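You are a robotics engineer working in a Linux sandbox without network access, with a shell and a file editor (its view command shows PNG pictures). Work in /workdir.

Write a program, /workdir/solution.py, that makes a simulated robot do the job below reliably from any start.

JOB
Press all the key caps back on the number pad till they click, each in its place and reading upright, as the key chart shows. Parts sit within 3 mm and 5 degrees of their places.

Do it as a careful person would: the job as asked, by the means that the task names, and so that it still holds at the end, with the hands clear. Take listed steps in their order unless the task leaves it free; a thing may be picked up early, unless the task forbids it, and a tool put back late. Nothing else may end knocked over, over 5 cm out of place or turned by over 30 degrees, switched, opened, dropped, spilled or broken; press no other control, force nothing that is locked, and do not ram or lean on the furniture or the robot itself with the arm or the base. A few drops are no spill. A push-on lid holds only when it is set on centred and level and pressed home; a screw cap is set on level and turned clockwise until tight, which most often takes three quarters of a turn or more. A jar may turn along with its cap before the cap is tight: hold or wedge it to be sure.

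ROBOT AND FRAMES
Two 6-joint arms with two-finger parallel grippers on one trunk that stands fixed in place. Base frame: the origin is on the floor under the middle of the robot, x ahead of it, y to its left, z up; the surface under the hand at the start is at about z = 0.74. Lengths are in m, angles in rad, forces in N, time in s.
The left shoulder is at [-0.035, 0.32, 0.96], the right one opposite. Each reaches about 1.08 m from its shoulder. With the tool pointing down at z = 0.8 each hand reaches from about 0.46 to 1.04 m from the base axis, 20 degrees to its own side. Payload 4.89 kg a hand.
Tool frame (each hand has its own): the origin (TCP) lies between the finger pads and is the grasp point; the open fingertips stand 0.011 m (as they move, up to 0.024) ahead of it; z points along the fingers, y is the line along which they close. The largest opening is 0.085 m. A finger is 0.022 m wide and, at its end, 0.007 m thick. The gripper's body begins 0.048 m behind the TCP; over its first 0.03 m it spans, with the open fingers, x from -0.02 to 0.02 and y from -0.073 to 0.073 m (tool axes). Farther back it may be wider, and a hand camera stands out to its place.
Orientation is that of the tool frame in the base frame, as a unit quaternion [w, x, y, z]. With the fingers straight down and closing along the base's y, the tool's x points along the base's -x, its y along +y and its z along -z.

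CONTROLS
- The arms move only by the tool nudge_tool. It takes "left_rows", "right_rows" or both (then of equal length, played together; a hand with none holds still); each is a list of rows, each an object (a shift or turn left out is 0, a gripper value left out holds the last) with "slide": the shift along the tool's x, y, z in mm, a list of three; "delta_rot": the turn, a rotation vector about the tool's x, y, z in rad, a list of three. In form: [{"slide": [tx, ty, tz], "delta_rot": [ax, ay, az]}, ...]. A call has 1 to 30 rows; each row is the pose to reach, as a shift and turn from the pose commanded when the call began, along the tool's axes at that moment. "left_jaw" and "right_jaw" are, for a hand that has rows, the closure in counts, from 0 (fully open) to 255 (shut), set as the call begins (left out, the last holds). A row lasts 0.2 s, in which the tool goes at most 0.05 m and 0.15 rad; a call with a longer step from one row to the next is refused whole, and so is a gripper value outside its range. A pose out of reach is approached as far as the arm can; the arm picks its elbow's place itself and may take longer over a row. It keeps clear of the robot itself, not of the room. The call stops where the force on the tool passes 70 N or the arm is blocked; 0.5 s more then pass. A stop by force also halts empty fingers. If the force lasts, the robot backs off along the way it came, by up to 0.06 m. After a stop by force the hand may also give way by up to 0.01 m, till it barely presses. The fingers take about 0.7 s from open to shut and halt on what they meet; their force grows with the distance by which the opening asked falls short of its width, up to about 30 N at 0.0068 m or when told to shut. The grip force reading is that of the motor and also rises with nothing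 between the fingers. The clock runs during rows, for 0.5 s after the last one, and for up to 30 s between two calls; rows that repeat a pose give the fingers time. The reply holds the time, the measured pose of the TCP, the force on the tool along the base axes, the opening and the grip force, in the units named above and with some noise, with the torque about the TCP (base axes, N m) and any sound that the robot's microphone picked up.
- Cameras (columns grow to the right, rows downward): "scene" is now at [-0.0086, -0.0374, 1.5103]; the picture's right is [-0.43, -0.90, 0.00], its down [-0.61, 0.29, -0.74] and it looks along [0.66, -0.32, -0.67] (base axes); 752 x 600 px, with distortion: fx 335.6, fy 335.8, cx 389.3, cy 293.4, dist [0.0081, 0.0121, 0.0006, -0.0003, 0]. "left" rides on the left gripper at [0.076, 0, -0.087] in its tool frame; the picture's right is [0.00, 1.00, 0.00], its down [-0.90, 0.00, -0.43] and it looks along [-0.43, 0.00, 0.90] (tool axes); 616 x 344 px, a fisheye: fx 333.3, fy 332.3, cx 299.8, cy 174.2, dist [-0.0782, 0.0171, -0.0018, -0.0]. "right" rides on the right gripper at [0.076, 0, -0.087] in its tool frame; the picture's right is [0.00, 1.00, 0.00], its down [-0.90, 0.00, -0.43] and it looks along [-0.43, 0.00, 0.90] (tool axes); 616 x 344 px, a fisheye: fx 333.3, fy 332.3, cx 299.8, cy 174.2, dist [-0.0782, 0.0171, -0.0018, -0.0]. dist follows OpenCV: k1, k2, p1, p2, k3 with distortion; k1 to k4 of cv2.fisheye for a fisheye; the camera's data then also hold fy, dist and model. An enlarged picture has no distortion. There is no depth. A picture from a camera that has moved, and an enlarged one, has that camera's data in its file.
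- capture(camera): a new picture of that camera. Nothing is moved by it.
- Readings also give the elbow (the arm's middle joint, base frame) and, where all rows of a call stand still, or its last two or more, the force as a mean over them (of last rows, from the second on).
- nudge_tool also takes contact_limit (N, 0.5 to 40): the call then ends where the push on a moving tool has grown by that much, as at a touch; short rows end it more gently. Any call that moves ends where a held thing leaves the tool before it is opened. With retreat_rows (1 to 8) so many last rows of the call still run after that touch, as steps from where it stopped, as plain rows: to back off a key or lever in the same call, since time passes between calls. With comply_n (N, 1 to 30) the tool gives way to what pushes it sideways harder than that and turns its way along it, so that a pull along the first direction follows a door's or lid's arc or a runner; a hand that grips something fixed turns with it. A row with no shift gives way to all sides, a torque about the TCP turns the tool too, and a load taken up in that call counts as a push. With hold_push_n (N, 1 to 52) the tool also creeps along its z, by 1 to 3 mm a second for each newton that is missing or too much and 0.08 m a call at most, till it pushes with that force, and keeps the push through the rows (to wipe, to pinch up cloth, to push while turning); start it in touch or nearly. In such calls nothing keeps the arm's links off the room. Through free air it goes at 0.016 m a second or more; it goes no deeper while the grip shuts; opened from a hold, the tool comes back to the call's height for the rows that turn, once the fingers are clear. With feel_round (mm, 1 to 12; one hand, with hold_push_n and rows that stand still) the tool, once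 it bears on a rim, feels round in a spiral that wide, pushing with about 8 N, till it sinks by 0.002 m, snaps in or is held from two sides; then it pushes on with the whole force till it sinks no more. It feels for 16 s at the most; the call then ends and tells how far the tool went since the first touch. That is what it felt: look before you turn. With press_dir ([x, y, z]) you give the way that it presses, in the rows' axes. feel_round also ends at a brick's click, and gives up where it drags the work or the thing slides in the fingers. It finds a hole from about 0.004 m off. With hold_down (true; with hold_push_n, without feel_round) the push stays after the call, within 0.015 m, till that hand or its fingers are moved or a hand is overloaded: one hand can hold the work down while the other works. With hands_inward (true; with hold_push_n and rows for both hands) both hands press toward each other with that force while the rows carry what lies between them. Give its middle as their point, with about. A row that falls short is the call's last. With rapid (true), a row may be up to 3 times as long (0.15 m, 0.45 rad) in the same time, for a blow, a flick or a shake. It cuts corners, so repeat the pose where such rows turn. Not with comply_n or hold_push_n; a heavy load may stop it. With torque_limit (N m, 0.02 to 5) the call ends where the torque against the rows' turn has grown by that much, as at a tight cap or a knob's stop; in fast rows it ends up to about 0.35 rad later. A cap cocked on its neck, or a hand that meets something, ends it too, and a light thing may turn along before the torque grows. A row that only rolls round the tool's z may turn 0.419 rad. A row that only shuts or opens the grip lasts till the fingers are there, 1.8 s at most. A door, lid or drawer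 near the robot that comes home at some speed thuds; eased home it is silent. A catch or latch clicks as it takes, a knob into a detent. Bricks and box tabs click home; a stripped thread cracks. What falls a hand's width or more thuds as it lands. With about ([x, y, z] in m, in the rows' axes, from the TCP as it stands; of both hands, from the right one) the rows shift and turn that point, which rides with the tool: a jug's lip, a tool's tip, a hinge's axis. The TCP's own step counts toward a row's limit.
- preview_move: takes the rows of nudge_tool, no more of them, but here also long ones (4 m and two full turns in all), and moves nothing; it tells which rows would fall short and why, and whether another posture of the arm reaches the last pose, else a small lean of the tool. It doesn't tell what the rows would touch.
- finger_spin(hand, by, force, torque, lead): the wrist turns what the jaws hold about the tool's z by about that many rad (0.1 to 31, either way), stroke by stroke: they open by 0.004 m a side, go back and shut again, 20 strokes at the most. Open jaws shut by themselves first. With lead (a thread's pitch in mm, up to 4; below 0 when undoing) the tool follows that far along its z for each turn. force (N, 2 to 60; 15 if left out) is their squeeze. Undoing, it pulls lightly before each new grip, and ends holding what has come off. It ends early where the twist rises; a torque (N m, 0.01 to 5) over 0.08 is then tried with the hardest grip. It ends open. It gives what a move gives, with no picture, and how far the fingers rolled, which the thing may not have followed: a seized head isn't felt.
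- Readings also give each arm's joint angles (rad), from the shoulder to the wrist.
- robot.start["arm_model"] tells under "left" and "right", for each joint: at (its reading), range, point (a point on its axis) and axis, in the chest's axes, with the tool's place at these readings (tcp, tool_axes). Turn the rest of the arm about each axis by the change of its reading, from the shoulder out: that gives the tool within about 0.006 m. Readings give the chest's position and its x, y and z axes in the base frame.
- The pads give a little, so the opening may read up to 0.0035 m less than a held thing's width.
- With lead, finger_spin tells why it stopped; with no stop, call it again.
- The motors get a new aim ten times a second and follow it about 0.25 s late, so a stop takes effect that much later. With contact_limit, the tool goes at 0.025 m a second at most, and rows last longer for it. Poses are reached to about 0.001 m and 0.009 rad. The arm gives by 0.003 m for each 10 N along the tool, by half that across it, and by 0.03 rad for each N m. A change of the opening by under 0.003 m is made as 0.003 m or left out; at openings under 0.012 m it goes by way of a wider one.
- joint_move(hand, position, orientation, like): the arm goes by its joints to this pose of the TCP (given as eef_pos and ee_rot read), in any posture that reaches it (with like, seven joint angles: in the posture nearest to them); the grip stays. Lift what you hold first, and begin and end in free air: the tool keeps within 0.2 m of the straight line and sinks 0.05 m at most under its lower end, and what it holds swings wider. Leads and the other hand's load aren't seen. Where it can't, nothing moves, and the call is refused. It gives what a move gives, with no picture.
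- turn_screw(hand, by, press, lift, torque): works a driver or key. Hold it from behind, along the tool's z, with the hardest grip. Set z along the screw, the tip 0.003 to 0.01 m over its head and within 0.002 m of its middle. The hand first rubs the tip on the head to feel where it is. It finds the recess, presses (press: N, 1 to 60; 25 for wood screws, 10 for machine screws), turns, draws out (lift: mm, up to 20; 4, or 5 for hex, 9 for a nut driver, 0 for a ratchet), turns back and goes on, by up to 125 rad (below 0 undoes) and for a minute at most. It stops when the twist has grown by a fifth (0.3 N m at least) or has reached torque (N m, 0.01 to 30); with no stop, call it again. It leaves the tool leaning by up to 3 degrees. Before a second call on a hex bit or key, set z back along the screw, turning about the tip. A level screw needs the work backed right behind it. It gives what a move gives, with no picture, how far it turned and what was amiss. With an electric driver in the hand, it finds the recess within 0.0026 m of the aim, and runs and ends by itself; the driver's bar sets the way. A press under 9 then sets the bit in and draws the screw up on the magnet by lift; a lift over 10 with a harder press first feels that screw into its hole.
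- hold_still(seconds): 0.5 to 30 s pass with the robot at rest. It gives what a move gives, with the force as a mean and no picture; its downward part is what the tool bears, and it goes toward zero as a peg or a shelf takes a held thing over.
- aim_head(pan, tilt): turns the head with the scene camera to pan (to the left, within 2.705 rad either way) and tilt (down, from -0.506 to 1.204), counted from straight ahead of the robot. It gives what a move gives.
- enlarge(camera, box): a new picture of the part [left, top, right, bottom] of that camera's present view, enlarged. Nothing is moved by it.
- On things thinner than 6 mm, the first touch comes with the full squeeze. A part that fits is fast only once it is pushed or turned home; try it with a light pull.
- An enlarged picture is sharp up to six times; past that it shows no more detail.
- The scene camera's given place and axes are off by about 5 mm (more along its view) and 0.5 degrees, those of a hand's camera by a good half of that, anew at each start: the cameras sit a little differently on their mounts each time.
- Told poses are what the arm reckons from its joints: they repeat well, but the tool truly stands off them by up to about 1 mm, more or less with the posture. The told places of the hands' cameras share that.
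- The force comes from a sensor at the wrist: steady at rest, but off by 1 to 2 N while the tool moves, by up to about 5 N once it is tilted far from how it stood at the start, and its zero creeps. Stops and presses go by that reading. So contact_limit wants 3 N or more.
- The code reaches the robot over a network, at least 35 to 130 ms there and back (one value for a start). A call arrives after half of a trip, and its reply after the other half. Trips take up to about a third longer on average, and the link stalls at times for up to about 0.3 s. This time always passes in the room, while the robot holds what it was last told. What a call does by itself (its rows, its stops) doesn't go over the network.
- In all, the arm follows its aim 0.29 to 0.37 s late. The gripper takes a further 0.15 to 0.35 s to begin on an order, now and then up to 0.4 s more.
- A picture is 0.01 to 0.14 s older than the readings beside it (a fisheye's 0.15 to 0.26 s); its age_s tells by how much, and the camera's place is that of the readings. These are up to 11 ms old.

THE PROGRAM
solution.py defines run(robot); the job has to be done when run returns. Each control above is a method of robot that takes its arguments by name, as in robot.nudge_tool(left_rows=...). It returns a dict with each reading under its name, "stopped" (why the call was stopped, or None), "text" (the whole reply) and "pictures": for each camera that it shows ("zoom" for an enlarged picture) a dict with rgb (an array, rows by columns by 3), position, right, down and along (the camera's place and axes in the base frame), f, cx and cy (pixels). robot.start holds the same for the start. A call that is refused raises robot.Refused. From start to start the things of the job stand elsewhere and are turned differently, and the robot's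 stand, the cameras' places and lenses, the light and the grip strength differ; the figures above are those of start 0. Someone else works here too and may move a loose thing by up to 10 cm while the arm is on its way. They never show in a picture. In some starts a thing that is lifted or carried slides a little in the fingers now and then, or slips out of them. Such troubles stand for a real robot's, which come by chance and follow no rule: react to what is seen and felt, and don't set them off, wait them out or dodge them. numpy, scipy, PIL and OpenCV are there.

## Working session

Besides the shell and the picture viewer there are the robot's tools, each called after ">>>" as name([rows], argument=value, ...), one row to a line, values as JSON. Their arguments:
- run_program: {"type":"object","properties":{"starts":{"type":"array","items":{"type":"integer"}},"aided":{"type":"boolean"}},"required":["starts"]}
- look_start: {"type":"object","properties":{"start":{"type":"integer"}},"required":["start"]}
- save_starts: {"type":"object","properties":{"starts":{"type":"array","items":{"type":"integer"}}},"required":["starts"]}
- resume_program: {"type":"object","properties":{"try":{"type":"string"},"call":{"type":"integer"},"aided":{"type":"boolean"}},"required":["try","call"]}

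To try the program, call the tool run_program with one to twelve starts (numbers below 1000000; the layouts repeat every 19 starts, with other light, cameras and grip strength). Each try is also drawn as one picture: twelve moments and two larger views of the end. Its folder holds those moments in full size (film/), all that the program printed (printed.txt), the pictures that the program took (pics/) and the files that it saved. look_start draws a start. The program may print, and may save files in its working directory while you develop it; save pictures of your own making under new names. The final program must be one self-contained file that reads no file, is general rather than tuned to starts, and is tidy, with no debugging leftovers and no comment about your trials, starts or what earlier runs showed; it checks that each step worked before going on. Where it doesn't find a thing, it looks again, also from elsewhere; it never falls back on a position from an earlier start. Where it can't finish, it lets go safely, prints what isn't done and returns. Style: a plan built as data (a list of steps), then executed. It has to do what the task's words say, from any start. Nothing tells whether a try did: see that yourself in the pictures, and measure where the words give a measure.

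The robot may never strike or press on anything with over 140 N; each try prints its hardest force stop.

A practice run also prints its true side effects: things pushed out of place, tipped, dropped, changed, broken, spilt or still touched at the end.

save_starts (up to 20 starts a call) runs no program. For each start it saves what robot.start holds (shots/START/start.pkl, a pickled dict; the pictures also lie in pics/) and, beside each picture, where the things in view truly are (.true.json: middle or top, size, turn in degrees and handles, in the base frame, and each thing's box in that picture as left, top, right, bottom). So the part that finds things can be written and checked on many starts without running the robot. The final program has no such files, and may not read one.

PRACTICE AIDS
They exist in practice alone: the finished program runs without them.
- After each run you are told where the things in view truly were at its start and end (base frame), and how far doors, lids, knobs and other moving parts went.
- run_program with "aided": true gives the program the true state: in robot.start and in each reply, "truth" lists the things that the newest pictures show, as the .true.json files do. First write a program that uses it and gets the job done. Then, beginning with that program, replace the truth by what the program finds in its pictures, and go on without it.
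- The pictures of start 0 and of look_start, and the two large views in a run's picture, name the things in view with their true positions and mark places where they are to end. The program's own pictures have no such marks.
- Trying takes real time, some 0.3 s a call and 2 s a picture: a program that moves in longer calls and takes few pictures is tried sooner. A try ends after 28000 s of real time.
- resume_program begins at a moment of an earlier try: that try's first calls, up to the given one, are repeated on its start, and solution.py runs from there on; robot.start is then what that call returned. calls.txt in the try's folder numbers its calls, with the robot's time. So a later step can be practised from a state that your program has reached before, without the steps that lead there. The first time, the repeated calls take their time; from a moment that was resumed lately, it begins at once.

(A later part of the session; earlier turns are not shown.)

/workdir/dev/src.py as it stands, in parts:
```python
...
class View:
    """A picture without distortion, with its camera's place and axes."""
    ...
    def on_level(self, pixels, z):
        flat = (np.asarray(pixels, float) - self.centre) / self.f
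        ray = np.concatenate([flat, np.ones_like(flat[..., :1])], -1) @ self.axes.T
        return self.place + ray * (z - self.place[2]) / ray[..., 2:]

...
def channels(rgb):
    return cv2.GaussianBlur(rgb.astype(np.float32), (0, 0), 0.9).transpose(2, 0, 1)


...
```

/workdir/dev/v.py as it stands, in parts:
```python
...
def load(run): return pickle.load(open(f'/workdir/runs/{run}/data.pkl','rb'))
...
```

>>> run_program(starts=[135,140,141,142,143,144,145,146,147,148,149,150])

```text
start 135: the program ran to its end; ended at 880 s after 587 calls; force stops 0; side effects: none; picture: runs/020_start135/film.png
truly, at the start (base frame, m): num lock key cap middle [0.868, -0.371, 0.746], turned -38.0 degrees; slash key cap middle [0.731, -0.69, 0.746], turned -51.0 degrees; star key cap middle [0.829, -0.54, 0.746], turned -16.0 degrees; minus key cap middle [0.674, -0.399, 0.746], turned -112.0 degrees; seven key cap middle [0.815, -0.63, 0.746], turned 161.0 degrees; eight key cap middle [0.66, -0.698, 0.746], turned -1.0 degrees; nine key cap middle [0.875, -0.503, 0.746], turned -76.0 degrees; plus key cap middle [0.699, -0.304, 0.746], turned 15.0 degrees; four key cap middle [0.593, -0.641, 0.746], turned -134.0 degrees; five key cap middle [0.593, -0.535, 0.746], turned 122.0 degrees; six key cap middle [0.698, -0.607, 0.746], turned -94.0 degrees; one key cap middle [0.575, -0.492, 0.746], turned -91.0 degrees; two key cap middle [0.713, -0.226, 0.746], turned -59.0 degrees; three key cap middle [0.743, -0.302, 0.746], turned -129.0 degrees; enter key cap middle [0.76, -0.588, 0.746], turned 136.0 degrees; zero key cap middle [0.522, -0.476, 0.746], turned -99.0 degrees
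truly, at the end (base frame, m): num lock key cap middle [0.796, -0.411, 0.767], turned -89.0 degrees; slash key cap middle [0.796, -0.43, 0.767], turned -90.0 degrees; star key cap middle [0.796, -0.449, 0.767], turned -91.0 degrees; minus key cap middle [0.796, -0.468, 0.767], turned -90.0 degrees; seven key cap middle [0.777, -0.411, 0.767], turned -90.0 degrees; eight key cap middle [0.777, -0.43, 0.767], turned -90.0 degrees; nine key cap middle [0.777, -0.449, 0.767], turned -91.0 degrees; plus key cap middle [0.768, -0.468, 0.767], turned -90.0 degrees; four key cap middle [0.758, -0.411, 0.767], turned -90.0 degrees; five key cap middle [0.758, -0.43, 0.767], turned -90.0 degrees; six key cap middle [0.758, -0.449, 0.767], turned -90.0 degrees; one key cap middle [0.739, -0.411, 0.767], turned -90.0 degrees; two key cap middle [0.739, -0.43, 0.767], turned -90.0 degrees; three key cap middle [0.739, -0.449, 0.767], turned -90.0 degrees; enter key cap middle [0.73, -0.468, 0.767], turned -90.0 degrees; zero key cap middle [0.72, -0.421, 0.767], turned -91.0 degrees
Setback with the slash cap: the fingers did not shut on it.
All key caps are pressed home.

start 140: the program ran to its end; ended at 864 s after 571 calls; force stops 0; side effects: none; picture: runs/020_start140/film.png
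truly, at the start (base frame, m): num lock key cap middle [0.681, -0.198, 0.746], turned -44.0 degrees; slash key cap middle [0.673, -0.385, 0.746], turned -19.0 degrees; star key cap middle [0.866, -0.526, 0.746], turned -70.0 degrees; minus key cap middle [0.779, -0.609, 0.746], turned 55.0 degrees; seven key cap middle [0.658, -0.516, 0.746], turned 112.0 degrees; eight key cap middle [0.869, -0.358, 0.746], turned -5.0 degrees; nine key cap middle [0.752, -0.296, 0.746], turned 13.0 degrees; plus key cap middle [0.851, -0.187, 0.746], turned 99.0 degrees; four key cap middle [0.792, -0.54, 0.746], turned -20.0 degrees; five key cap middle [0.886, -0.575, 0.746], turned -12.0 degrees; six key cap middle [0.824, -0.622, 0.746], turned 42.0 degrees; one key cap middle [0.617, -0.315, 0.746], turned -89.0 degrees; two key cap middle [0.718, -0.431, 0.746], turned -4.0 degrees; three key cap middle [0.907, -0.365, 0.746], turned 139.0 degrees; enter key cap middle [0.854, -0.278, 0.746], turned 19.0 degrees; zero key cap middle [0.58, -0.629, 0.746], turned -161.0 degrees
truly, at the end (base frame, m): num lock key cap middle [0.847, -0.411, 0.767], turned -90.0 degrees; slash key cap middle [0.847, -0.43, 0.767], turned -90.0 degrees; star key cap middle [0.847, -0.449, 0.767], turned -90.0 degrees; minus key cap middle [0.847, -0.468, 0.767], turned -89.0 degrees; seven key cap middle [0.828, -0.411, 0.767], turned -90.0 degrees; eight key cap middle [0.828, -0.43, 0.767], turned -89.0 degrees; nine key cap middle [0.828, -0.449, 0.767], turned -91.0 degrees; plus key cap middle [0.818, -0.468, 0.767], turned -90.0 degrees; four key cap middle [0.809, -0.411, 0.767], turned -90.0 degrees; five key cap middle [0.809, -0.43, 0.767], turned -90.0 degrees; six key cap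 middle [0.809, -0.449, 0.767], turned -90.0 degrees; one key cap middle [0.79, -0.411, 0.767], turned -90.0 degrees; two key cap middle [0.79, -0.43, 0.767], turned -89.0 degrees; three key cap middle [0.79, -0.449, 0.767], turned -89.0 degrees; enter key cap middle [0.78, -0.469, 0.767], turned -89.0 degrees; zero key cap middle [0.771, -0.421, 0.767], turned -90.0 degrees
All key caps are pressed home.

start 141: the program ran to its end; ended at 910 s after 569 calls; force stops 0; side effects: none; picture: runs/020_start141/film.png
truly, at the start (base frame, m): num lock key cap middle [0.6, -0.322, 0.746], turned 168.0 degrees; slash key cap middle [0.696, -0.347, 0.746], turned 114.0 degrees; star key cap middle [0.589, -0.391, 0.746], turned 28.0 degrees; minus key cap middle [0.487, -0.473, 0.746], turned 124.0 degrees; seven key cap middle [0.482, -0.429, 0.746], turned 164.0 degrees; eight key cap middle [0.681, -0.391, 0.746], turned 85.0 degrees; nine key cap middle [0.693, -0.667, 0.746], turned 165.0 degrees; plus key cap middle [0.701, -0.284, 0.746], turned -64.0 degrees; four key cap middle [0.727, -0.628, 0.746], turned 28.0 degrees; five key cap middle [0.726, -0.745, 0.746], turned 160.0 degrees; six key cap middle [0.616, -0.67, 0.746], turned 59.0 degrees; one key cap middle [0.562, -0.609, 0.746], turned -67.0 degrees; two key cap middle [0.67, -0.238, 0.746], turned -82.0 degrees; three key cap middle [0.532, -0.407, 0.746], turned 58.0 degrees; enter key cap middle [0.817, -0.273, 0.746], turned 52.0 degrees; zero key cap middle [0.42, -0.369, 0.746], turned -159.0 degrees
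truly, at the end (base frame, m): num lock key cap middle [0.697, -0.461, 0.767], turned -90.0 degrees; slash key cap middle [0.697, -0.48, 0.767], turned -90.0 degrees; star key cap middle [0.697, -0.499, 0.767], turned -90.0 degrees; minus key cap middle [0.697, -0.518, 0.767], turned -90.0 degrees; seven key cap middle [0.678, -0.461, 0.767], turned -91.0 degrees; eight key cap middle [0.678, -0.48, 0.767], turned -90.0 degrees; nine key cap middle [0.678, -0.499, 0.767], turned -90.0 degrees; plus key cap middle [0.668, -0.518, 0.767], turned -90.0 degrees; four key cap middle [0.659, -0.461, 0.767], turned -90.0 degrees; five key cap middle [0.659, -0.48, 0.767], turned -90.0 degrees; six key cap middle [0.659, -0.499, 0.767], turned -90.0 degrees; one key cap middle [0.64, -0.461, 0.767], turned -90.0 degrees; two key cap middle [0.64, -0.48, 0.767], turned -89.0 degrees; three key cap middle [0.64, -0.499, 0.767], turned -90.0 degrees; enter key cap middle [0.63, -0.518, 0.767], turned -90.0 degrees; zero key cap middle [0.621, -0.471, 0.767], turned -90.0 degrees
Setback with the nine cap: it slipped out of the fingers.
All key caps are pressed home.

start 142: the program ran to its end; ended at 826 s after 574 calls; force stops 0; side effects: none; picture: runs/020_start142/film.png
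truly, at the start (base frame, m): num lock key cap middle [0.6, -0.195, 0.746], turned 59.0 degrees; slash key cap middle [0.579, -0.363, 0.746], turned 63.0 degrees; star key cap middle [0.61, -0.243, 0.746], turned -145.0 degrees; minus key cap middle [0.539, -0.411, 0.746], turned 105.0 degrees; seven key cap middle [0.665, -0.534, 0.746], turned 147.0 degrees; eight key cap middle [0.406, -0.482, 0.746], turned -164.0 degrees; nine key cap middle [0.491, -0.327, 0.746], turned -111.0 degrees; plus key cap middle [0.762, -0.332, 0.746], turned -107.0 degrees; four key cap middle [0.486, -0.514, 0.746], turned 146.0 degrees; five key cap middle [0.482, -0.429, 0.746], turned -149.0 degrees; six key cap middle [0.632, -0.606, 0.746], turned -34.0 degrees; one key cap middle [0.638, -0.299, 0.746], turned -122.0 degrees; two key cap middle [0.443, -0.284, 0.746], turned -132.0 degrees; three key cap middle [0.567, -0.297, 0.746], turned -47.0 degrees; enter key cap middle [0.787, -0.436, 0.746], turned -135.0 degrees; zero key cap middle [0.811, -0.714, 0.746], turned -71.0 degrees
truly, at the end (base frame, m): num lock key cap middle [0.696, -0.411, 0.767], turned -90.0 degrees; slash key cap middle [0.696, -0.43, 0.767], turned -91.0 degrees; star key cap middle [0.696, -0.449, 0.767], turned -90.0 degrees; minus key cap middle [0.696, -0.468, 0.767], turned -90.0 degrees; seven key cap middle [0.677, -0.411, 0.767], turned -90.0 degrees; eight key cap middle [0.677, -0.43, 0.767], turned -90.0 degrees; nine key cap middle [0.677, -0.449, 0.767], turned -90.0 degrees; plus key cap middle [0.668, -0.468, 0.767], turned -91.0 degrees; four key cap middle [0.658, -0.411, 0.767], turned -90.0 degrees; five key cap middle [0.658, -0.43, 0.767], turned -89.0 degrees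; six key cap middle [0.658, -0.449, 0.767], turned -90.0 degrees; one key cap middle [0.639, -0.411, 0.767], turned -90.0 degrees; two key cap middle [0.639, -0.43, 0.767], turned -90.0 degrees; three key cap middle [0.639, -0.449, 0.767], turned -90.0 degrees; enter key cap middle [0.63, -0.468, 0.767], turned -90.0 degrees; zero key cap middle [0.62, -0.421, 0.767], turned -90.0 degrees
All key caps are pressed home.

start 143: the program ran to its end; ended at 857 s after 596 calls; force stops 0; side effects: none; picture: runs/020_start143/film.png
truly, at the start (base frame, m): num lock key cap middle [0.797, -0.345, 0.746], turned 142.0 degrees; slash key cap middle [0.866, -0.285, 0.746], turned -180.0 degrees; star key cap middle [0.639, -0.499, 0.746], turned -17.0 degrees; minus key cap middle [0.82, -0.199, 0.746], turned -156.0 degrees; seven key cap middle [0.823, -0.561, 0.746], turned 155.0 degrees; eight key cap middle [0.724, -0.641, 0.746], turned 8.0 degrees; nine key cap middle [0.679, -0.464, 0.746], turned -54.0 degrees; plus key cap middle [0.655, -0.226, 0.746], turned 25.0 degrees; four key cap middle [0.791, -0.64, 0.746], turned -6.0 degrees; five key cap middle [0.624, -0.348, 0.746], turned -172.0 degrees; six key cap middle [0.725, -0.6, 0.746], turned 100.0 degrees; one key cap middle [0.717, -0.393, 0.746], turned 119.0 degrees; two key cap middle [0.576, -0.569, 0.746], turned 10.0 degrees; three key cap middle [0.829, -0.264, 0.746], turned 129.0 degrees; enter key cap middle [0.693, -0.339, 0.746], turned -16.0 degrees; zero key cap middle [0.707, -0.252, 0.746], turned -71.0 degrees
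truly, at the end (base frame, m): num lock key cap middle [0.847, -0.411, 0.767], turned -90.0 degrees; slash key cap middle [0.847, -0.43, 0.767], turned -91.0 degrees; star key cap middle [0.847, -0.449, 0.767], turned -89.0 degrees; minus key cap middle [0.847, -0.468, 0.767], turned -90.0 degrees; seven key cap middle [0.828, -0.411, 0.767], turned -90.0 degrees; eight key cap middle [0.828, -0.43, 0.767], turned -90.0 degrees; nine key cap middle [0.828, -0.449, 0.767], turned -90.0 degrees; plus key cap middle [0.819, -0.468, 0.767], turned -90.0 degrees; four key cap middle [0.809, -0.411, 0.767], turned -90.0 degrees; five key cap middle [0.809, -0.43, 0.767], turned -89.0 degrees; six key cap middle [0.809, -0.449, 0.767], turned -89.0 degrees; one key cap middle [0.79, -0.412, 0.767], turned -89.0 degrees; two key cap middle [0.79, -0.431, 0.767], turned -90.0 degrees; three key cap middle [0.79, -0.45, 0.767], turned -90.0 degrees; enter key cap middle [0.781, -0.469, 0.767], turned -91.0 degrees; zero key cap middle [0.771, -0.421, 0.767], turned -90.0 degrees
All key caps are pressed home.

start 144: the program ran to its end; ended at 943 s after 615 calls; force stops 0; side effects: none; picture: runs/020_start144/film.png
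truly, at the start (base frame, m): num lock key cap middle [0.54, -0.27, 0.746], turned -162.0 degrees; slash key cap middle [0.41, -0.679, 0.746], turned -53.0 degrees; star key cap middle [0.353, -0.337, 0.746], turned -178.0 degrees; minus key cap middle [0.632, -0.2, 0.746], turned 159.0 degrees; seven key cap middle [0.46, -0.443, 0.746], turned 44.0 degrees; eight key cap middle [0.583, -0.563, 0.746], turned -19.0 degrees; nine key cap middle [0.385, -0.466, 0.746], turned -120.0 degrees; plus key cap middle [0.611, -0.255, 0.746], turned 22.0 degrees; four key cap middle [0.693, -0.721, 0.746], turned 81.0 degrees; five key cap middle [0.651, -0.558, 0.746], turned 150.0 degrees; six key cap middle [0.434, -0.525, 0.746], turned -74.0 degrees; one key cap middle [0.594, -0.324, 0.746], turned -67.0 degrees; two key cap middle [0.564, -0.229, 0.746], turned -81.0 degrees; three key cap middle [0.678, -0.365, 0.746], turned 81.0 degrees; enter key cap middle [0.725, -0.331, 0.746], turned -35.0 degrees; zero key cap middle [0.519, -0.536, 0.746], turned -100.0 degrees
truly, at the end (base frame, m): num lock key cap middle [0.646, -0.412, 0.767], turned -90.0 degrees; slash key cap middle [0.646, -0.431, 0.767], turned -90.0 degrees; star key cap middle [0.646, -0.45, 0.767], turned -90.0 degrees; minus key cap middle [0.646, -0.469, 0.767], turned -90.0 degrees; seven key cap middle [0.627, -0.412, 0.767], turned -89.0 degrees; eight key cap middle [0.627, -0.431, 0.767], turned -89.0 degrees; nine key cap middle [0.627, -0.45, 0.767], turned -88.0 degrees; plus key cap middle [0.618, -0.469, 0.767], turned -88.0 degrees; four key cap middle [0.608, -0.412, 0.767], turned -87.0 degrees; five key cap middle [0.608, -0.431, 0.767], turned -90.0 degrees; six key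 cap middle [0.608, -0.45, 0.767], turned -90.0 degrees; one key cap middle [0.589, -0.412, 0.767], turned -90.0 degrees; two key cap middle [0.589, -0.431, 0.767], turned -90.0 degrees; three key cap middle [0.589, -0.45, 0.767], turned -90.0 degrees; enter key cap middle [0.58, -0.469, 0.767], turned -90.0 degrees; zero key cap middle [0.57, -0.421, 0.767], turned -91.0 degrees
Setback with the four cap: it slipped out of the fingers.
Setback with the enter cap: it slipped out of the fingers.
All key caps are pressed home.

start 145: the program ran to its end; ended at 819 s after 573 calls; force stops 0; side effects: none; picture: runs/020_start145/film.png
truly, at the start (base frame, m): num lock key cap middle [0.766, -0.248, 0.746], turned -163.0 degrees; slash key cap middle [0.564, -0.594, 0.746], turned 121.0 degrees; star key cap middle [0.854, -0.566, 0.746], turned -154.0 degrees; minus key cap middle [0.861, -0.23, 0.746], turned -18.0 degrees; seven key cap middle [0.726, -0.341, 0.746], turned -90.0 degrees; eight key cap middle [0.678, -0.522, 0.746], turned 47.0 degrees; nine key cap middle [0.756, -0.544, 0.746], turned -87.0 degrees; plus key cap middle [0.578, -0.255, 0.746], turned -30.0 degrees; four key cap middle [0.779, -0.636, 0.746], turned -134.0 degrees; five key cap middle [0.893, -0.43, 0.746], turned 124.0 degrees; six key cap middle [0.719, -0.573, 0.746], turned 65.0 degrees; one key cap middle [0.844, -0.356, 0.746], turned -176.0 degrees; two key cap middle [0.66, -0.223, 0.746], turned 131.0 degrees; three key cap middle [0.634, -0.619, 0.746], turned -16.0 degrees; enter key cap middle [0.699, -0.29, 0.746], turned -112.0 degrees; zero key cap middle [0.654, -0.465, 0.746], turned -24.0 degrees
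truly, at the end (base frame, m): num lock key cap middle [0.796, -0.411, 0.767], turned -92.0 degrees; slash key cap middle [0.796, -0.43, 0.767], turned -92.0 degrees; star key cap middle [0.796, -0.449, 0.767], turned -89.0 degrees; minus key cap middle [0.796, -0.468, 0.767], turned -90.0 degrees; seven key cap middle [0.777, -0.411, 0.767], turned -90.0 degrees; eight key cap middle [0.777, -0.43, 0.767], turned -91.0 degrees; nine key cap middle [0.777, -0.449, 0.767], turned -93.0 degrees; plus key cap middle [0.768, -0.468, 0.767], turned -91.0 degrees; four key cap middle [0.758, -0.411, 0.767], turned -88.0 degrees; five key cap middle [0.758, -0.43, 0.767], turned -90.0 degrees; six key cap middle [0.758, -0.449, 0.767], turned -91.0 degrees; one key cap middle [0.739, -0.411, 0.767], turned -90.0 degrees; two key cap middle [0.739, -0.43, 0.767], turned -90.0 degrees; three key cap middle [0.739, -0.449, 0.767], turned -90.0 degrees; enter key cap middle [0.73, -0.468, 0.767], turned -91.0 degrees; zero key cap middle [0.72, -0.421, 0.767], turned -91.0 degrees
All key caps are pressed home.

start 146: the program ran to its end; ended at 1057 s after 675 calls; force stops 0; side effects: none; picture: runs/020_start146/film.png
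truly, at the start (base frame, m): num lock key cap middle [0.492, -0.298, 0.746], turned 10.0 degrees; slash key cap middle [0.545, -0.626, 0.746], turned -137.0 degrees; star key cap middle [0.457, -0.213, 0.746], turned -122.0 degrees; minus key cap middle [0.706, -0.581, 0.746], turned -141.0 degrees; seven key cap middle [0.766, -0.683, 0.746], turned 172.0 degrees; eight key cap middle [0.529, -0.439, 0.746], turned 57.0 degrees; nine key cap middle [0.495, -0.363, 0.746], turned 103.0 degrees; plus key cap middle [0.766, -0.417, 0.746], turned 153.0 degrees; four key cap middle [0.556, -0.726, 0.746], turned 136.0 degrees; five key cap middle [0.746, -0.524, 0.746], turned -47.0 degrees; six key cap middle [0.659, -0.58, 0.746], turned 55.0 degrees; one key cap middle [0.635, -0.337, 0.746], turned 39.0 degrees; two key cap middle [0.553, -0.327, 0.746], turned -158.0 degrees; three key cap middle [0.623, -0.286, 0.746], turned 69.0 degrees; enter key cap middle [0.758, -0.344, 0.746], turned -102.0 degrees; zero key cap middle [0.677, -0.641, 0.746], turned -58.0 degrees
truly, at the end (base frame, m): num lock key cap middle [0.697, -0.411, 0.767], turned -91.0 degrees; slash key cap middle [0.697, -0.43, 0.767], turned -91.0 degrees; star key cap middle [0.696, -0.449, 0.767], turned -90.0 degrees; minus key cap middle [0.696, -0.468, 0.767], turned -91.0 degrees; seven key cap middle [0.678, -0.411, 0.767], turned -93.0 degrees; eight key cap middle [0.678, -0.43, 0.767], turned -90.0 degrees; nine key cap middle [0.677, -0.449, 0.767], turned -90.0 degrees; plus key cap middle [0.668, -0.468, 0.767], turned -90.0 degrees; four key cap middle [0.659, -0.411, 0.767], turned -90.0 degrees; five key cap middle [0.659, -0.43, 0.767], turned -92.0 degrees; six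 key cap middle [0.658, -0.449, 0.767], turned -91.0 degrees; one key cap middle [0.64, -0.41, 0.767], turned -90.0 degrees; two key cap middle [0.64, -0.429, 0.767], turned -91.0 degrees; three key cap middle [0.639, -0.448, 0.767], turned -92.0 degrees; enter key cap middle [0.63, -0.467, 0.767], turned -90.0 degrees; zero key cap middle [0.621, -0.42, 0.767], turned -91.0 degrees
Setback with the slash cap: it slipped out of the fingers.
Setback with the six cap: it slipped out of the fingers.
Setback with the six cap: it slipped out of the fingers.
All key caps are pressed home.

start 147: the program ran to its end; ended at 880 s after 565 calls; force stops 0; side effects: none; picture: runs/020_start147/film.png
truly, at the start (base frame, m): num lock key cap middle [0.497, -0.224, 0.746], turned -6.0 degrees; slash key cap middle [0.829, -0.741, 0.746], turned 15.0 degrees; star key cap middle [0.737, -0.299, 0.746], turned -59.0 degrees; minus key cap middle [0.511, -0.566, 0.746], turned 163.0 degrees; seven key cap middle [0.846, -0.596, 0.746], turned -65.0 degrees; eight key cap middle [0.654, -0.581, 0.746], turned -105.0 degrees; nine key cap middle [0.51, -0.461, 0.746], turned 51.0 degrees; plus key cap middle [0.606, -0.328, 0.746], turned -99.0 degrees; four key cap middle [0.58, -0.492, 0.746], turned 141.0 degrees; five key cap middle [0.771, -0.515, 0.746], turned -130.0 degrees; six key cap middle [0.797, -0.25, 0.746], turned -2.0 degrees; one key cap middle [0.791, -0.302, 0.746], turned 154.0 degrees; two key cap middle [0.739, -0.244, 0.746], turned -45.0 degrees; three key cap middle [0.807, -0.566, 0.746], turned 72.0 degrees; enter key cap middle [0.685, -0.214, 0.746], turned 13.0 degrees; zero key cap middle [0.557, -0.379, 0.746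], turned 124.0 degrees
truly, at the end (base frame, m): num lock key cap middle [0.746, -0.411, 0.767], turned -90.0 degrees; slash key cap middle [0.746, -0.43, 0.767], turned -90.0 degrees; star key cap middle [0.746, -0.449, 0.767], turned -92.0 degrees; minus key cap middle [0.746, -0.468, 0.767], turned -90.0 degrees; seven key cap middle [0.727, -0.411, 0.767], turned -90.0 degrees; eight key cap middle [0.727, -0.43, 0.767], turned -90.0 degrees; nine key cap middle [0.727, -0.449, 0.767], turned -90.0 degrees; plus key cap middle [0.718, -0.468, 0.767], turned -89.0 degrees; four key cap middle [0.708, -0.411, 0.767], turned -90.0 degrees; five key cap middle [0.708, -0.43, 0.767], turned -90.0 degrees; six key cap middle [0.708, -0.449, 0.767], turned -90.0 degrees; one key cap middle [0.689, -0.411, 0.767], turned -89.0 degrees; two key cap middle [0.689, -0.43, 0.767], turned -90.0 degrees; three key cap middle [0.689, -0.449, 0.767], turned -90.0 degrees; enter key cap middle [0.68, -0.468, 0.767], turned -89.0 degrees; zero key cap middle [0.67, -0.421, 0.767], turned -89.0 degrees
All key caps are pressed home.

start 148: the program ran to its end; ended at 879 s after 564 calls; force stops 0; side effects: none; picture: runs/020_start148/film.png
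truly, at the start (base frame, m): num lock key cap middle [0.635, -0.356, 0.746], turned -19.0 degrees; slash key cap middle [0.626, -0.613, 0.746], turned -90.0 degrees; star key cap middle [0.767, -0.31, 0.746], turned -141.0 degrees; minus key cap middle [0.518, -0.452, 0.746], turned 52.0 degrees; seven key cap middle [0.597, -0.448, 0.746], turned 76.0 degrees; eight key cap middle [0.787, -0.73, 0.746], turned 80.0 degrees; nine key cap middle [0.715, -0.625, 0.746], turned -71.0 degrees; plus key cap middle [0.672, -0.241, 0.746], turned -119.0 degrees; four key cap middle [0.56, -0.49, 0.746], turned -149.0 degrees; five key cap middle [0.705, -0.576, 0.746], turned -95.0 degrees; six key cap middle [0.553, -0.289, 0.746], turned 176.0 degrees; one key cap middle [0.846, -0.285, 0.746], turned 56.0 degrees; two key cap middle [0.665, -0.606, 0.746], turned 167.0 degrees; three key cap middle [0.704, -0.342, 0.746], turned 82.0 degrees; enter key cap middle [0.535, -0.401, 0.746], turned -58.0 degrees; zero key cap middle [0.67, -0.292, 0.746], turned -21.0 degrees
truly, at the end (base frame, m): num lock key cap middle [0.746, -0.411, 0.767], turned -90.0 degrees; slash key cap middle [0.746, -0.43, 0.767], turned -90.0 degrees; star key cap middle [0.746, -0.449, 0.767], turned -90.0 degrees; minus key cap middle [0.746, -0.468, 0.767], turned -91.0 degrees; seven key cap middle [0.727, -0.411, 0.767], turned -91.0 degrees; eight key cap middle [0.727, -0.43, 0.767], turned -90.0 degrees; nine key cap middle [0.727, -0.449, 0.767], turned -90.0 degrees; plus key cap middle [0.718, -0.468, 0.767], turned -91.0 degrees; four key cap middle [0.708, -0.411, 0.767], turned -90.0 degrees; five key cap middle [0.708, -0.43, 0.767], turned -90.0 degrees; six key cap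 middle [0.708, -0.449, 0.767], turned -89.0 degrees; one key cap middle [0.689, -0.411, 0.767], turned -90.0 degrees; two key cap middle [0.689, -0.43, 0.767], turned -90.0 degrees; three key cap middle [0.689, -0.449, 0.767], turned -89.0 degrees; enter key cap middle [0.68, -0.468, 0.767], turned -90.0 degrees; zero key cap middle [0.67, -0.421, 0.767], turned -90.0 degrees
All key caps are pressed home.

start 149: the program ran to its end; ended at 879 s after 573 calls; force stops 0; side effects: none; picture: runs/020_start149/film.png
truly, at the start (base frame, m): num lock key cap middle [0.529, -0.236, 0.746], turned -124.0 degrees; slash key cap middle [0.658, -0.783, 0.746], turned -66.0 degrees; star key cap middle [0.725, -0.299, 0.746], turned -108.0 degrees; minus key cap middle [0.543, -0.63, 0.746], turned -143.0 degrees; seven key cap middle [0.474, -0.411, 0.746], turned -104.0 degrees; eight key cap middle [0.493, -0.462, 0.746], turned 171.0 degrees; nine key cap middle [0.775, -0.391, 0.746], turned -170.0 degrees; plus key cap middle [0.724, -0.363, 0.746], turned -89.0 degrees; four key cap middle [0.767, -0.678, 0.746], turned -22.0 degrees; five key cap middle [0.72, -0.543, 0.746], turned 172.0 degrees; six key cap middle [0.564, -0.401, 0.746], turned 165.0 degrees; one key cap middle [0.639, -0.289, 0.746], turned -57.0 degrees; two key cap middle [0.593, -0.327, 0.746], turned -171.0 degrees; three key cap middle [0.728, -0.227, 0.746], turned 176.0 degrees; enter key cap middle [0.656, -0.536, 0.746], turned 116.0 degrees; zero key cap middle [0.556, -0.48, 0.746], turned -4.0 degrees
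truly, at the end (base frame, m): num lock key cap middle [0.696, -0.411, 0.767], turned -90.0 degrees; slash key cap middle [0.696, -0.43, 0.767], turned -90.0 degrees; star key cap middle [0.696, -0.449, 0.767], turned -90.0 degrees; minus key cap middle [0.696, -0.468, 0.767], turned -89.0 degrees; seven key cap middle [0.677, -0.411, 0.767], turned -89.0 degrees; eight key cap middle [0.677, -0.43, 0.767], turned -90.0 degrees; nine key cap middle [0.677, -0.449, 0.767], turned -89.0 degrees; plus key cap middle [0.668, -0.468, 0.767], turned -87.0 degrees; four key cap middle [0.658, -0.411, 0.767], turned -90.0 degrees; five key cap middle [0.658, -0.43, 0.767], turned -90.0 degrees; six key cap middle [0.658, -0.449, 0.767], turned -90.0 degrees; one key cap middle [0.639, -0.411, 0.767], turned -91.0 degrees; two key cap middle [0.639, -0.43, 0.767], turned -88.0 degrees; three key cap middle [0.639, -0.449, 0.767], turned -90.0 degrees; enter key cap middle [0.63, -0.468, 0.767], turned -88.0 degrees; zero key cap middle [0.62, -0.421, 0.767], turned -91.0 degrees
All key caps are pressed home.

start 150: the program ran to its end; ended at 870 s after 571 calls; force stops 0; side effects: none; picture: runs/020_start150/film.png
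truly, at the start (base frame, m): num lock key cap middle [0.513, -0.549, 0.746], turned 80.0 degrees; slash key cap middle [0.818, -0.321, 0.746], turned 133.0 degrees; star key cap middle [0.709, -0.344, 0.746], turned 154.0 degrees; minus key cap middle [0.646, -0.609, 0.746], turned 71.0 degrees; seven key cap middle [0.777, -0.573, 0.746], turned -118.0 degrees; eight key cap middle [0.572, -0.444, 0.746], turned 86.0 degrees; nine key cap middle [0.615, -0.546, 0.746], turned -108.0 degrees; plus key cap middle [0.623, -0.209, 0.746], turned -34.0 degrees; four key cap middle [0.503, -0.477, 0.746], turned -137.0 degrees; five key cap middle [0.778, -0.703, 0.746], turned 71.0 degrees; six key cap middle [0.767, -0.36, 0.746], turned -58.0 degrees; one key cap middle [0.827, -0.467, 0.746], turned 31.0 degrees; two key cap middle [0.557, -0.205, 0.746], turned 44.0 degrees; three key cap middle [0.551, -0.406, 0.746], turned -106.0 degrees; enter key cap middle [0.654, -0.332, 0.746], turned -73.0 degrees; zero key cap middle [0.722, -0.545, 0.746], turned 28.0 degrees
truly, at the end (base frame, m): num lock key cap middle [0.747, -0.411, 0.767], turned -90.0 degrees; slash key cap middle [0.747, -0.43, 0.767], turned -90.0 degrees; star key cap middle [0.747, -0.449, 0.767], turned -90.0 degrees; minus key cap middle [0.747, -0.468, 0.767], turned -90.0 degrees; seven key cap middle [0.728, -0.411, 0.767], turned -90.0 degrees; eight key cap middle [0.728, -0.43, 0.767], turned -90.0 degrees; nine key cap middle [0.728, -0.449, 0.767], turned -91.0 degrees; plus key cap middle [0.718, -0.468, 0.767], turned -90.0 degrees; four key cap middle [0.709, -0.411, 0.767], turned -89.0 degrees; five key cap middle [0.709, -0.43, 0.767], turned -90.0 degrees; six key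 cap middle [0.709, -0.449, 0.767], turned -89.0 degrees; one key cap middle [0.69, -0.411, 0.767], turned -90.0 degrees; two key cap middle [0.69, -0.43, 0.767], turned -90.0 degrees; three key cap middle [0.69, -0.449, 0.767], turned -90.0 degrees; enter key cap middle [0.68, -0.468, 0.767], turned -90.0 degrees; zero key cap middle [0.671, -0.421, 0.767], turned -90.0 degrees
All key caps are pressed home.
```

```bash
cd /workdir; python3 - <<'E'
import cv2,glob,numpy as np
ims=[]
for d in sorted(glob.glob('runs/020_start*')):
    f=sorted(glob.glob(d+'/pics/*_zoom.png'),key=lambda f:int(f.split('/')[-1].split('_')[0]))[-1]
    im=cv2.resize(cv2.imread(f)[::-1,::-1][70:-70,100:-100],(330,378),interpolation=cv2.INTER_AREA).copy()
    cv2.putText(im,d[-3:],(4,20),0,0.7,(0,255,255),2); ims.append(im)
cv2.imwrite('/tmp/a.png',np.vstack([np.hstack(ims[k:k+4]) for k in (0,4,8)]))
E
cat > dev/drift.py <<'E'
import sys,glob,json,cv2,numpy as np
sys.path.insert(0,'/workdir/dev')
import src
for run in sys.argv[1:]:
    fs=sorted(glob.glob(f'/workdir/runs/{run}/pics/*_zoom.png'),key=lambda f:int(f.split('/')[-1].split('_')[0]))
    out=[]
    for f in fs:
        j=json.load(open(f[:-3]+'json'))
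        if abs(j['position'][2]-0.987)>0.004 or j['right'][1]<0.99: continue
        rgb=cv2.imread(f)[...,::-1].copy()
        v=src.View(rgb,j['f'],(j['cx'],j['cy']),np.array(j['position']),np.array([j[k] for k in('right','down','along')]).T)
        r,g,b=src.channels(rgb)
        m=(g>1.25*r)&(g>1.2*b)&(g>50)
        n,l,st,c=cv2.connectedComponentsWithStats(m.astype(np.uint8))
        k=[i for i in range(1,n) if 60<st[i,4]<600]
        if len(k)==1: out.append((f.split('/')[-1][:3],v.on_level(c[k[0]],0.756)[:2]*1000))
    print(run,' '.join(f'{n}:{p[0]-out[0][1][0]:.1f},{p[1]-out[0][1][1]:.1f}' for n,p in out))
E
python3 dev/drift.py 019_start131 020_start150 020_start146 020_start144
```

```text
019_start131 022:0.0,0.0 024:-1.9,-2.1 049:-0.9,-1.0 153:-1.0,-1.0 183:-0.8,-1.1 211:-0.6,-0.8 238:-0.9,-0.9 268:0.1,-1.6 297:-0.1,-1.3 324:1.7,-1.5 354:1.2,-1.5 380:1.8,-1.3 407:1.4,-1.4 433:1.7,-1.5 460:1.3,-1.3 488:1.7,-1.5 514:1.8,-1.3 541:1.8,-1.7 567:1.8,-1.5 598:4.1,-1.4
020_start150 037:0.0,0.0 039:0.6,0.4 064:0.2,0.3 174:0.3,0.2 202:0.3,0.4 235:0.1,0.3 263:0.3,0.3 290:0.3,0.3 317:0.4,0.3 344:0.5,0.3 372:0.3,0.4 399:0.4,-0.0 425:0.4,0.2 457:0.3,0.4 483:0.5,0.4 511:0.6,0.3 537:0.2,0.2 569:0.9,0.2 595:0.8,0.2 622:0.6,0.3
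020_start146 037:0.0,0.0 039:-1.7,-0.2 064:-1.0,0.3 167:-0.7,0.2 181:-0.8,0.5 188:-0.9,0.0 221:-0.8,0.1 252:-0.9,0.1 279:-0.5,0.3 306:-0.6,0.1 333:-0.7,0.1 360:-0.5,0.0 388:-0.5,0.1 416:-0.4,0.2 443:-0.6,0.2 457:-0.6,0.1 464:-0.5,-0.0 494:-0.9,0.3 500:-0.9,0.4 567:-0.8,0.4 593:-0.8,0.4 620:-1.0,0.2 649:-0.7,0.3 675:-1.0,0.1 705:-0.7,0.3 730:-0.5,0.1
020_start144 030:0.0,0.0 032:-0.1,-0.8 056:0.2,-0.6 136:-0.2,-0.2 175:-0.2,-0.3 203:-0.1,-0.4 231:-0.5,-0.0 263:0.1,-0.3 290:-0.1,-0.2 318:-0.3,-0.3 344:0.0,-0.4 371:0.1,-0.4 386:0.0,-0.3 392:0.4,-0.3 425:-0.1,-0.3 451:-0.2,-0.5 478:0.0,-0.4 504:0.0,-0.4 531:0.1,-0.3 562:-0.1,-0.5 577:0.4,-0.2 583:0.0,-0.6 616:0.2,-0.3 642:0.1,-0.5 668:0.2,-0.5
```

View /tmp/a.png

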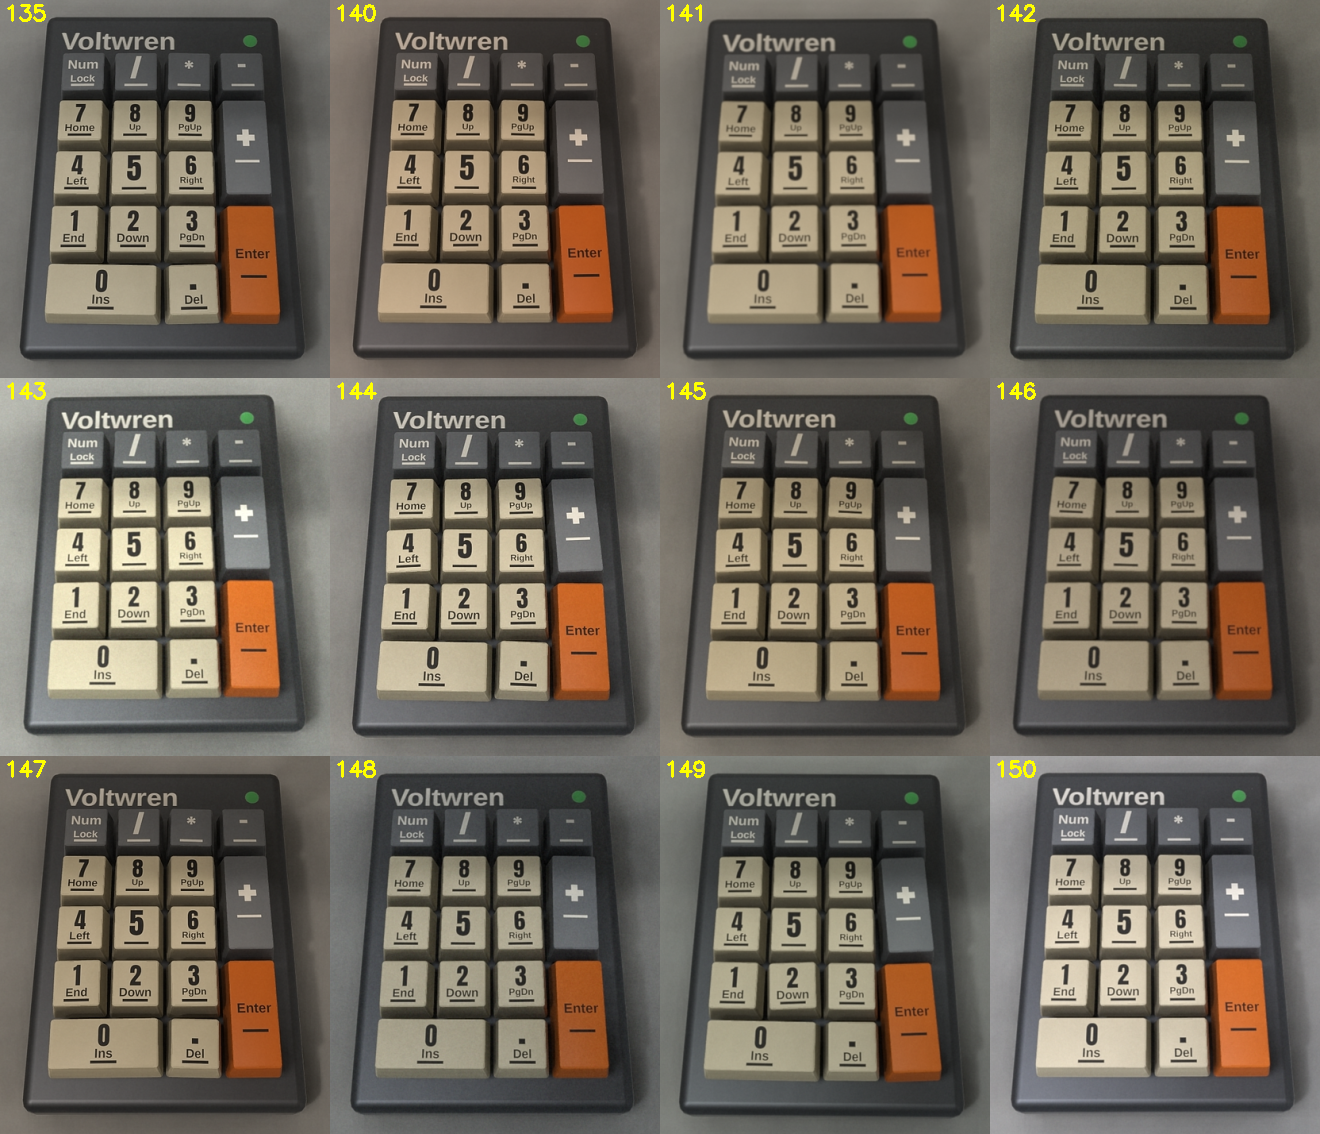

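```bash
cd /workdir; cat > dev/drift2.py <<'E'
import sys,glob,json,cv2,numpy as np
sys.path.insert(0,'/workdir/dev')
import src
for run in sys.argv[1:]:
    fs=sorted(glob.glob(f'/workdir/runs/{run}/pics/*_zoom.png'),key=lambda f:int(f.split('/')[-1].split('_')[0]))
    last=None; yaw=None; out=[]; first=None
    for f in fs:
        j=json.load(open(f[:-3]+'json'))
        if abs(j['position'][2]-0.911)<0.003: yaw=np.degrees(np.arctan2(-j['right'][0],j['right'][1]))
        if abs(j['position'][2]-0.987)>0.004 or j['right'][1]<0.99 or int(f.split('/')[-1].split('_')[0])<45: continue
        rgb=cv2.imread(f)[...,::-1].copy()
        v=src.View(rgb,j['f'],(j['cx'],j['cy']),np.array(j['position']),np.array([j[k] for k in('right','down','along')]).T)
        r,g,b=src.channels(rgb)
        m=(g>1.25*r)&(g>1.2*b)&(g>50)
        n,l,st,c=cv2.connectedComponentsWithStats(m.astype(np.uint8))
        k=[i for i in range(1,n) if 60<st[i,4]<600]
        if len(k)==1:
            p=v.on_level(c[k[0]],0.756)[:2]*1000
            if last is not None and yaw is not None and (len(sys.argv)==2 or np.linalg.norm(p-last)>0.9): out.append(f'{yaw:.0f}:{p[0]-last[0]:.1f},{p[1]-last[1]:.1f}')
            last=p; yaw=None
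            if first is None: first=p
    print(run,'total',(last-first).round(1) if last is not None else None,' '.join(out))
E
python3 dev/drift2.py 019_start131; python3 dev/drift2.py $(ls runs | grep -E '^0(16|19|20)_'); ls runs/016_start110; head -c 1500 runs/016_start110/log.txt
```

```text
019_start131 total [ 5.  -0.4] -91:-0.1,-0.0 90:0.2,-0.0 0:0.2,0.3 -91:-0.3,-0.1 90:1.0,-0.7 -91:-0.2,0.3 88:1.8,-0.3 -91:-0.4,-0.0 89:0.6,0.2 -90:-0.4,-0.1 -91:0.2,-0.1 -91:-0.3,0.1 -91:0.4,-0.2 89:0.1,0.2 -90:0.0,-0.4 179:0.0,0.2 -91:2.3,0.1
016_start110 total [ 1.9 -0.3] -91:1.0,-0.4 -1:1.0,-0.1 -91:-1.0,0.2
016_start111 total [-0.2 -0.2] 
016_start112 total [0.1 0.1] 
016_start113 total [-0.3 -0.2] 
016_start114 total [-0.1 -0.4] 
016_start115 total [ 0.9 -0.1] -0:1.0,-0.2 89:-1.1,0.2
016_start116 total [0.4 0.2] 
016_start117 total [ 0.6 -0.1] 
019_start130 total [ 0.5 -0.2] 
019_start131 total [ 5.  -0.4] 90:1.0,-0.7 88:1.8,-0.3 -91:2.3,0.1
019_start132 total [ 0.8 -0.1] 
019_start133 total [-0.1  0.1] 
019_start134 total [2.2 0.1] 89:2.1,0.4
019_start135 total None 
019_start136 total [2.6 0.1] 90:2.2,0.4
019_start137 total [ 0.4 -0.1] 
019_start138 total [ 0.4 -0.2] 
019_start139 total [0.2 0.1] 
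020_start135 total [ 0.6 -0.3] 
020_start140 total [0.3 0.7] 
020_start141 total [0.3 0. ] 
020_start142 total [ 0.3 -0. ] 
020_start143 total [ 1.4 -1.7] 0:0.2,0.9 91:0.2,-1.0
020_start144 total [-0.  0.] 
020_start145 total [ 0.4 -0.2] -91:0.9,0.3 -0:0.8,-0.5 90:-0.3,0.9
020_start146 total [ 0.5 -0.2] 
020_start147 total [ 0.4 -0.3] 
020_start148 total [0.3 0.3] 
020_start149 total [ 0.2 -0.2] 
020_start150 total [0.3 0.1] 
calls.txt
data.pkl
film
film.png
log.txt
pics
printed.txt
solution.py
chart try 0 (599, 752, 3)
chart try 1 (599, 752, 3)
chart try 2 (599, 752, 3)
pad [708.4, -439.8, 764.6] -0.08 table 740.8 mount [76.5, 2.3, -91.0] call 38
  pad [0.07, -0.08] 0.01 hidden [] undone [] clock 53 view 11
survey 17 0.97 call 102
('num lock', [635.0, -356.0, 753.0], 'tilt', 0.0, 'hd', 71.0, 0.96) call 105 view 52
  take [0.2, 0.0, 20.6] gap 0.0152 yaw 71.0 lean [0.0, 0.0]
  held [0.3, -0.2, 0.0] 1.2 0.958 yaw -0.0 view 53
  rest 1.5 view 54
  pressed [(0.0, 17.4, True)]
  pad [0.03, 0.01] 0.01 hidden [] undone [] clock 164 view 55
('slash', [627.0, -614.0, 753.0], 'tilt', 0.0, 'hd', -0.0, 0.98) call 133 view 56
  take [-0.1, 0.0, 20.7] gap 0.0152 yaw 90.0 lean [0.0, 0.0]
  held [-0.8, -0.1, -0.0] -0.3 0.983 yaw 90.0 view 57
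  rest -0.4 view 58
  pressed [(0.0, 19.2, True)]
  pad [0.07, 0.1] -0.01 hidden [] undone [] clock 207 view 59
('star', [768.0, -309.0, 753.0], 'tilt', 0.0, 'hd', -51.0, 0.99) call 161 view 60
  take [0.5, 0.0, 21.4] gap 0.0152 yaw -51.0 lean [0.0, 0.0]
  held [-0.5, -0.1, -0.0] 1.0 0.987 yaw -0.0 view 61
  rest 0.5 view 62
  pressed [(0.0, 18.8, True)]
  pad [0.05, -0.02] 0.01 hidden [] undone [] clock 244 view 63
('minus', [518.0, -452.0, 753.0], 'tilt', 0.0, 'hd', 142.0, 0.98) call 186 view 64
  take [0.0, 0.0, 21.0] gap 0.0152 yaw 52.0 lean [0.0, 0.0]
  held [-0.3, -0.2, -0.0] -1.2 0.995 yaw -90.0 view 65
  rest -0.5 view 66
  pressed [(0.1, 17.8, True)]
  pad [0.16, 0.02] 0.03 hidden [] undone [] clock 286 view 67
('seven', [598.0, -449.0
```

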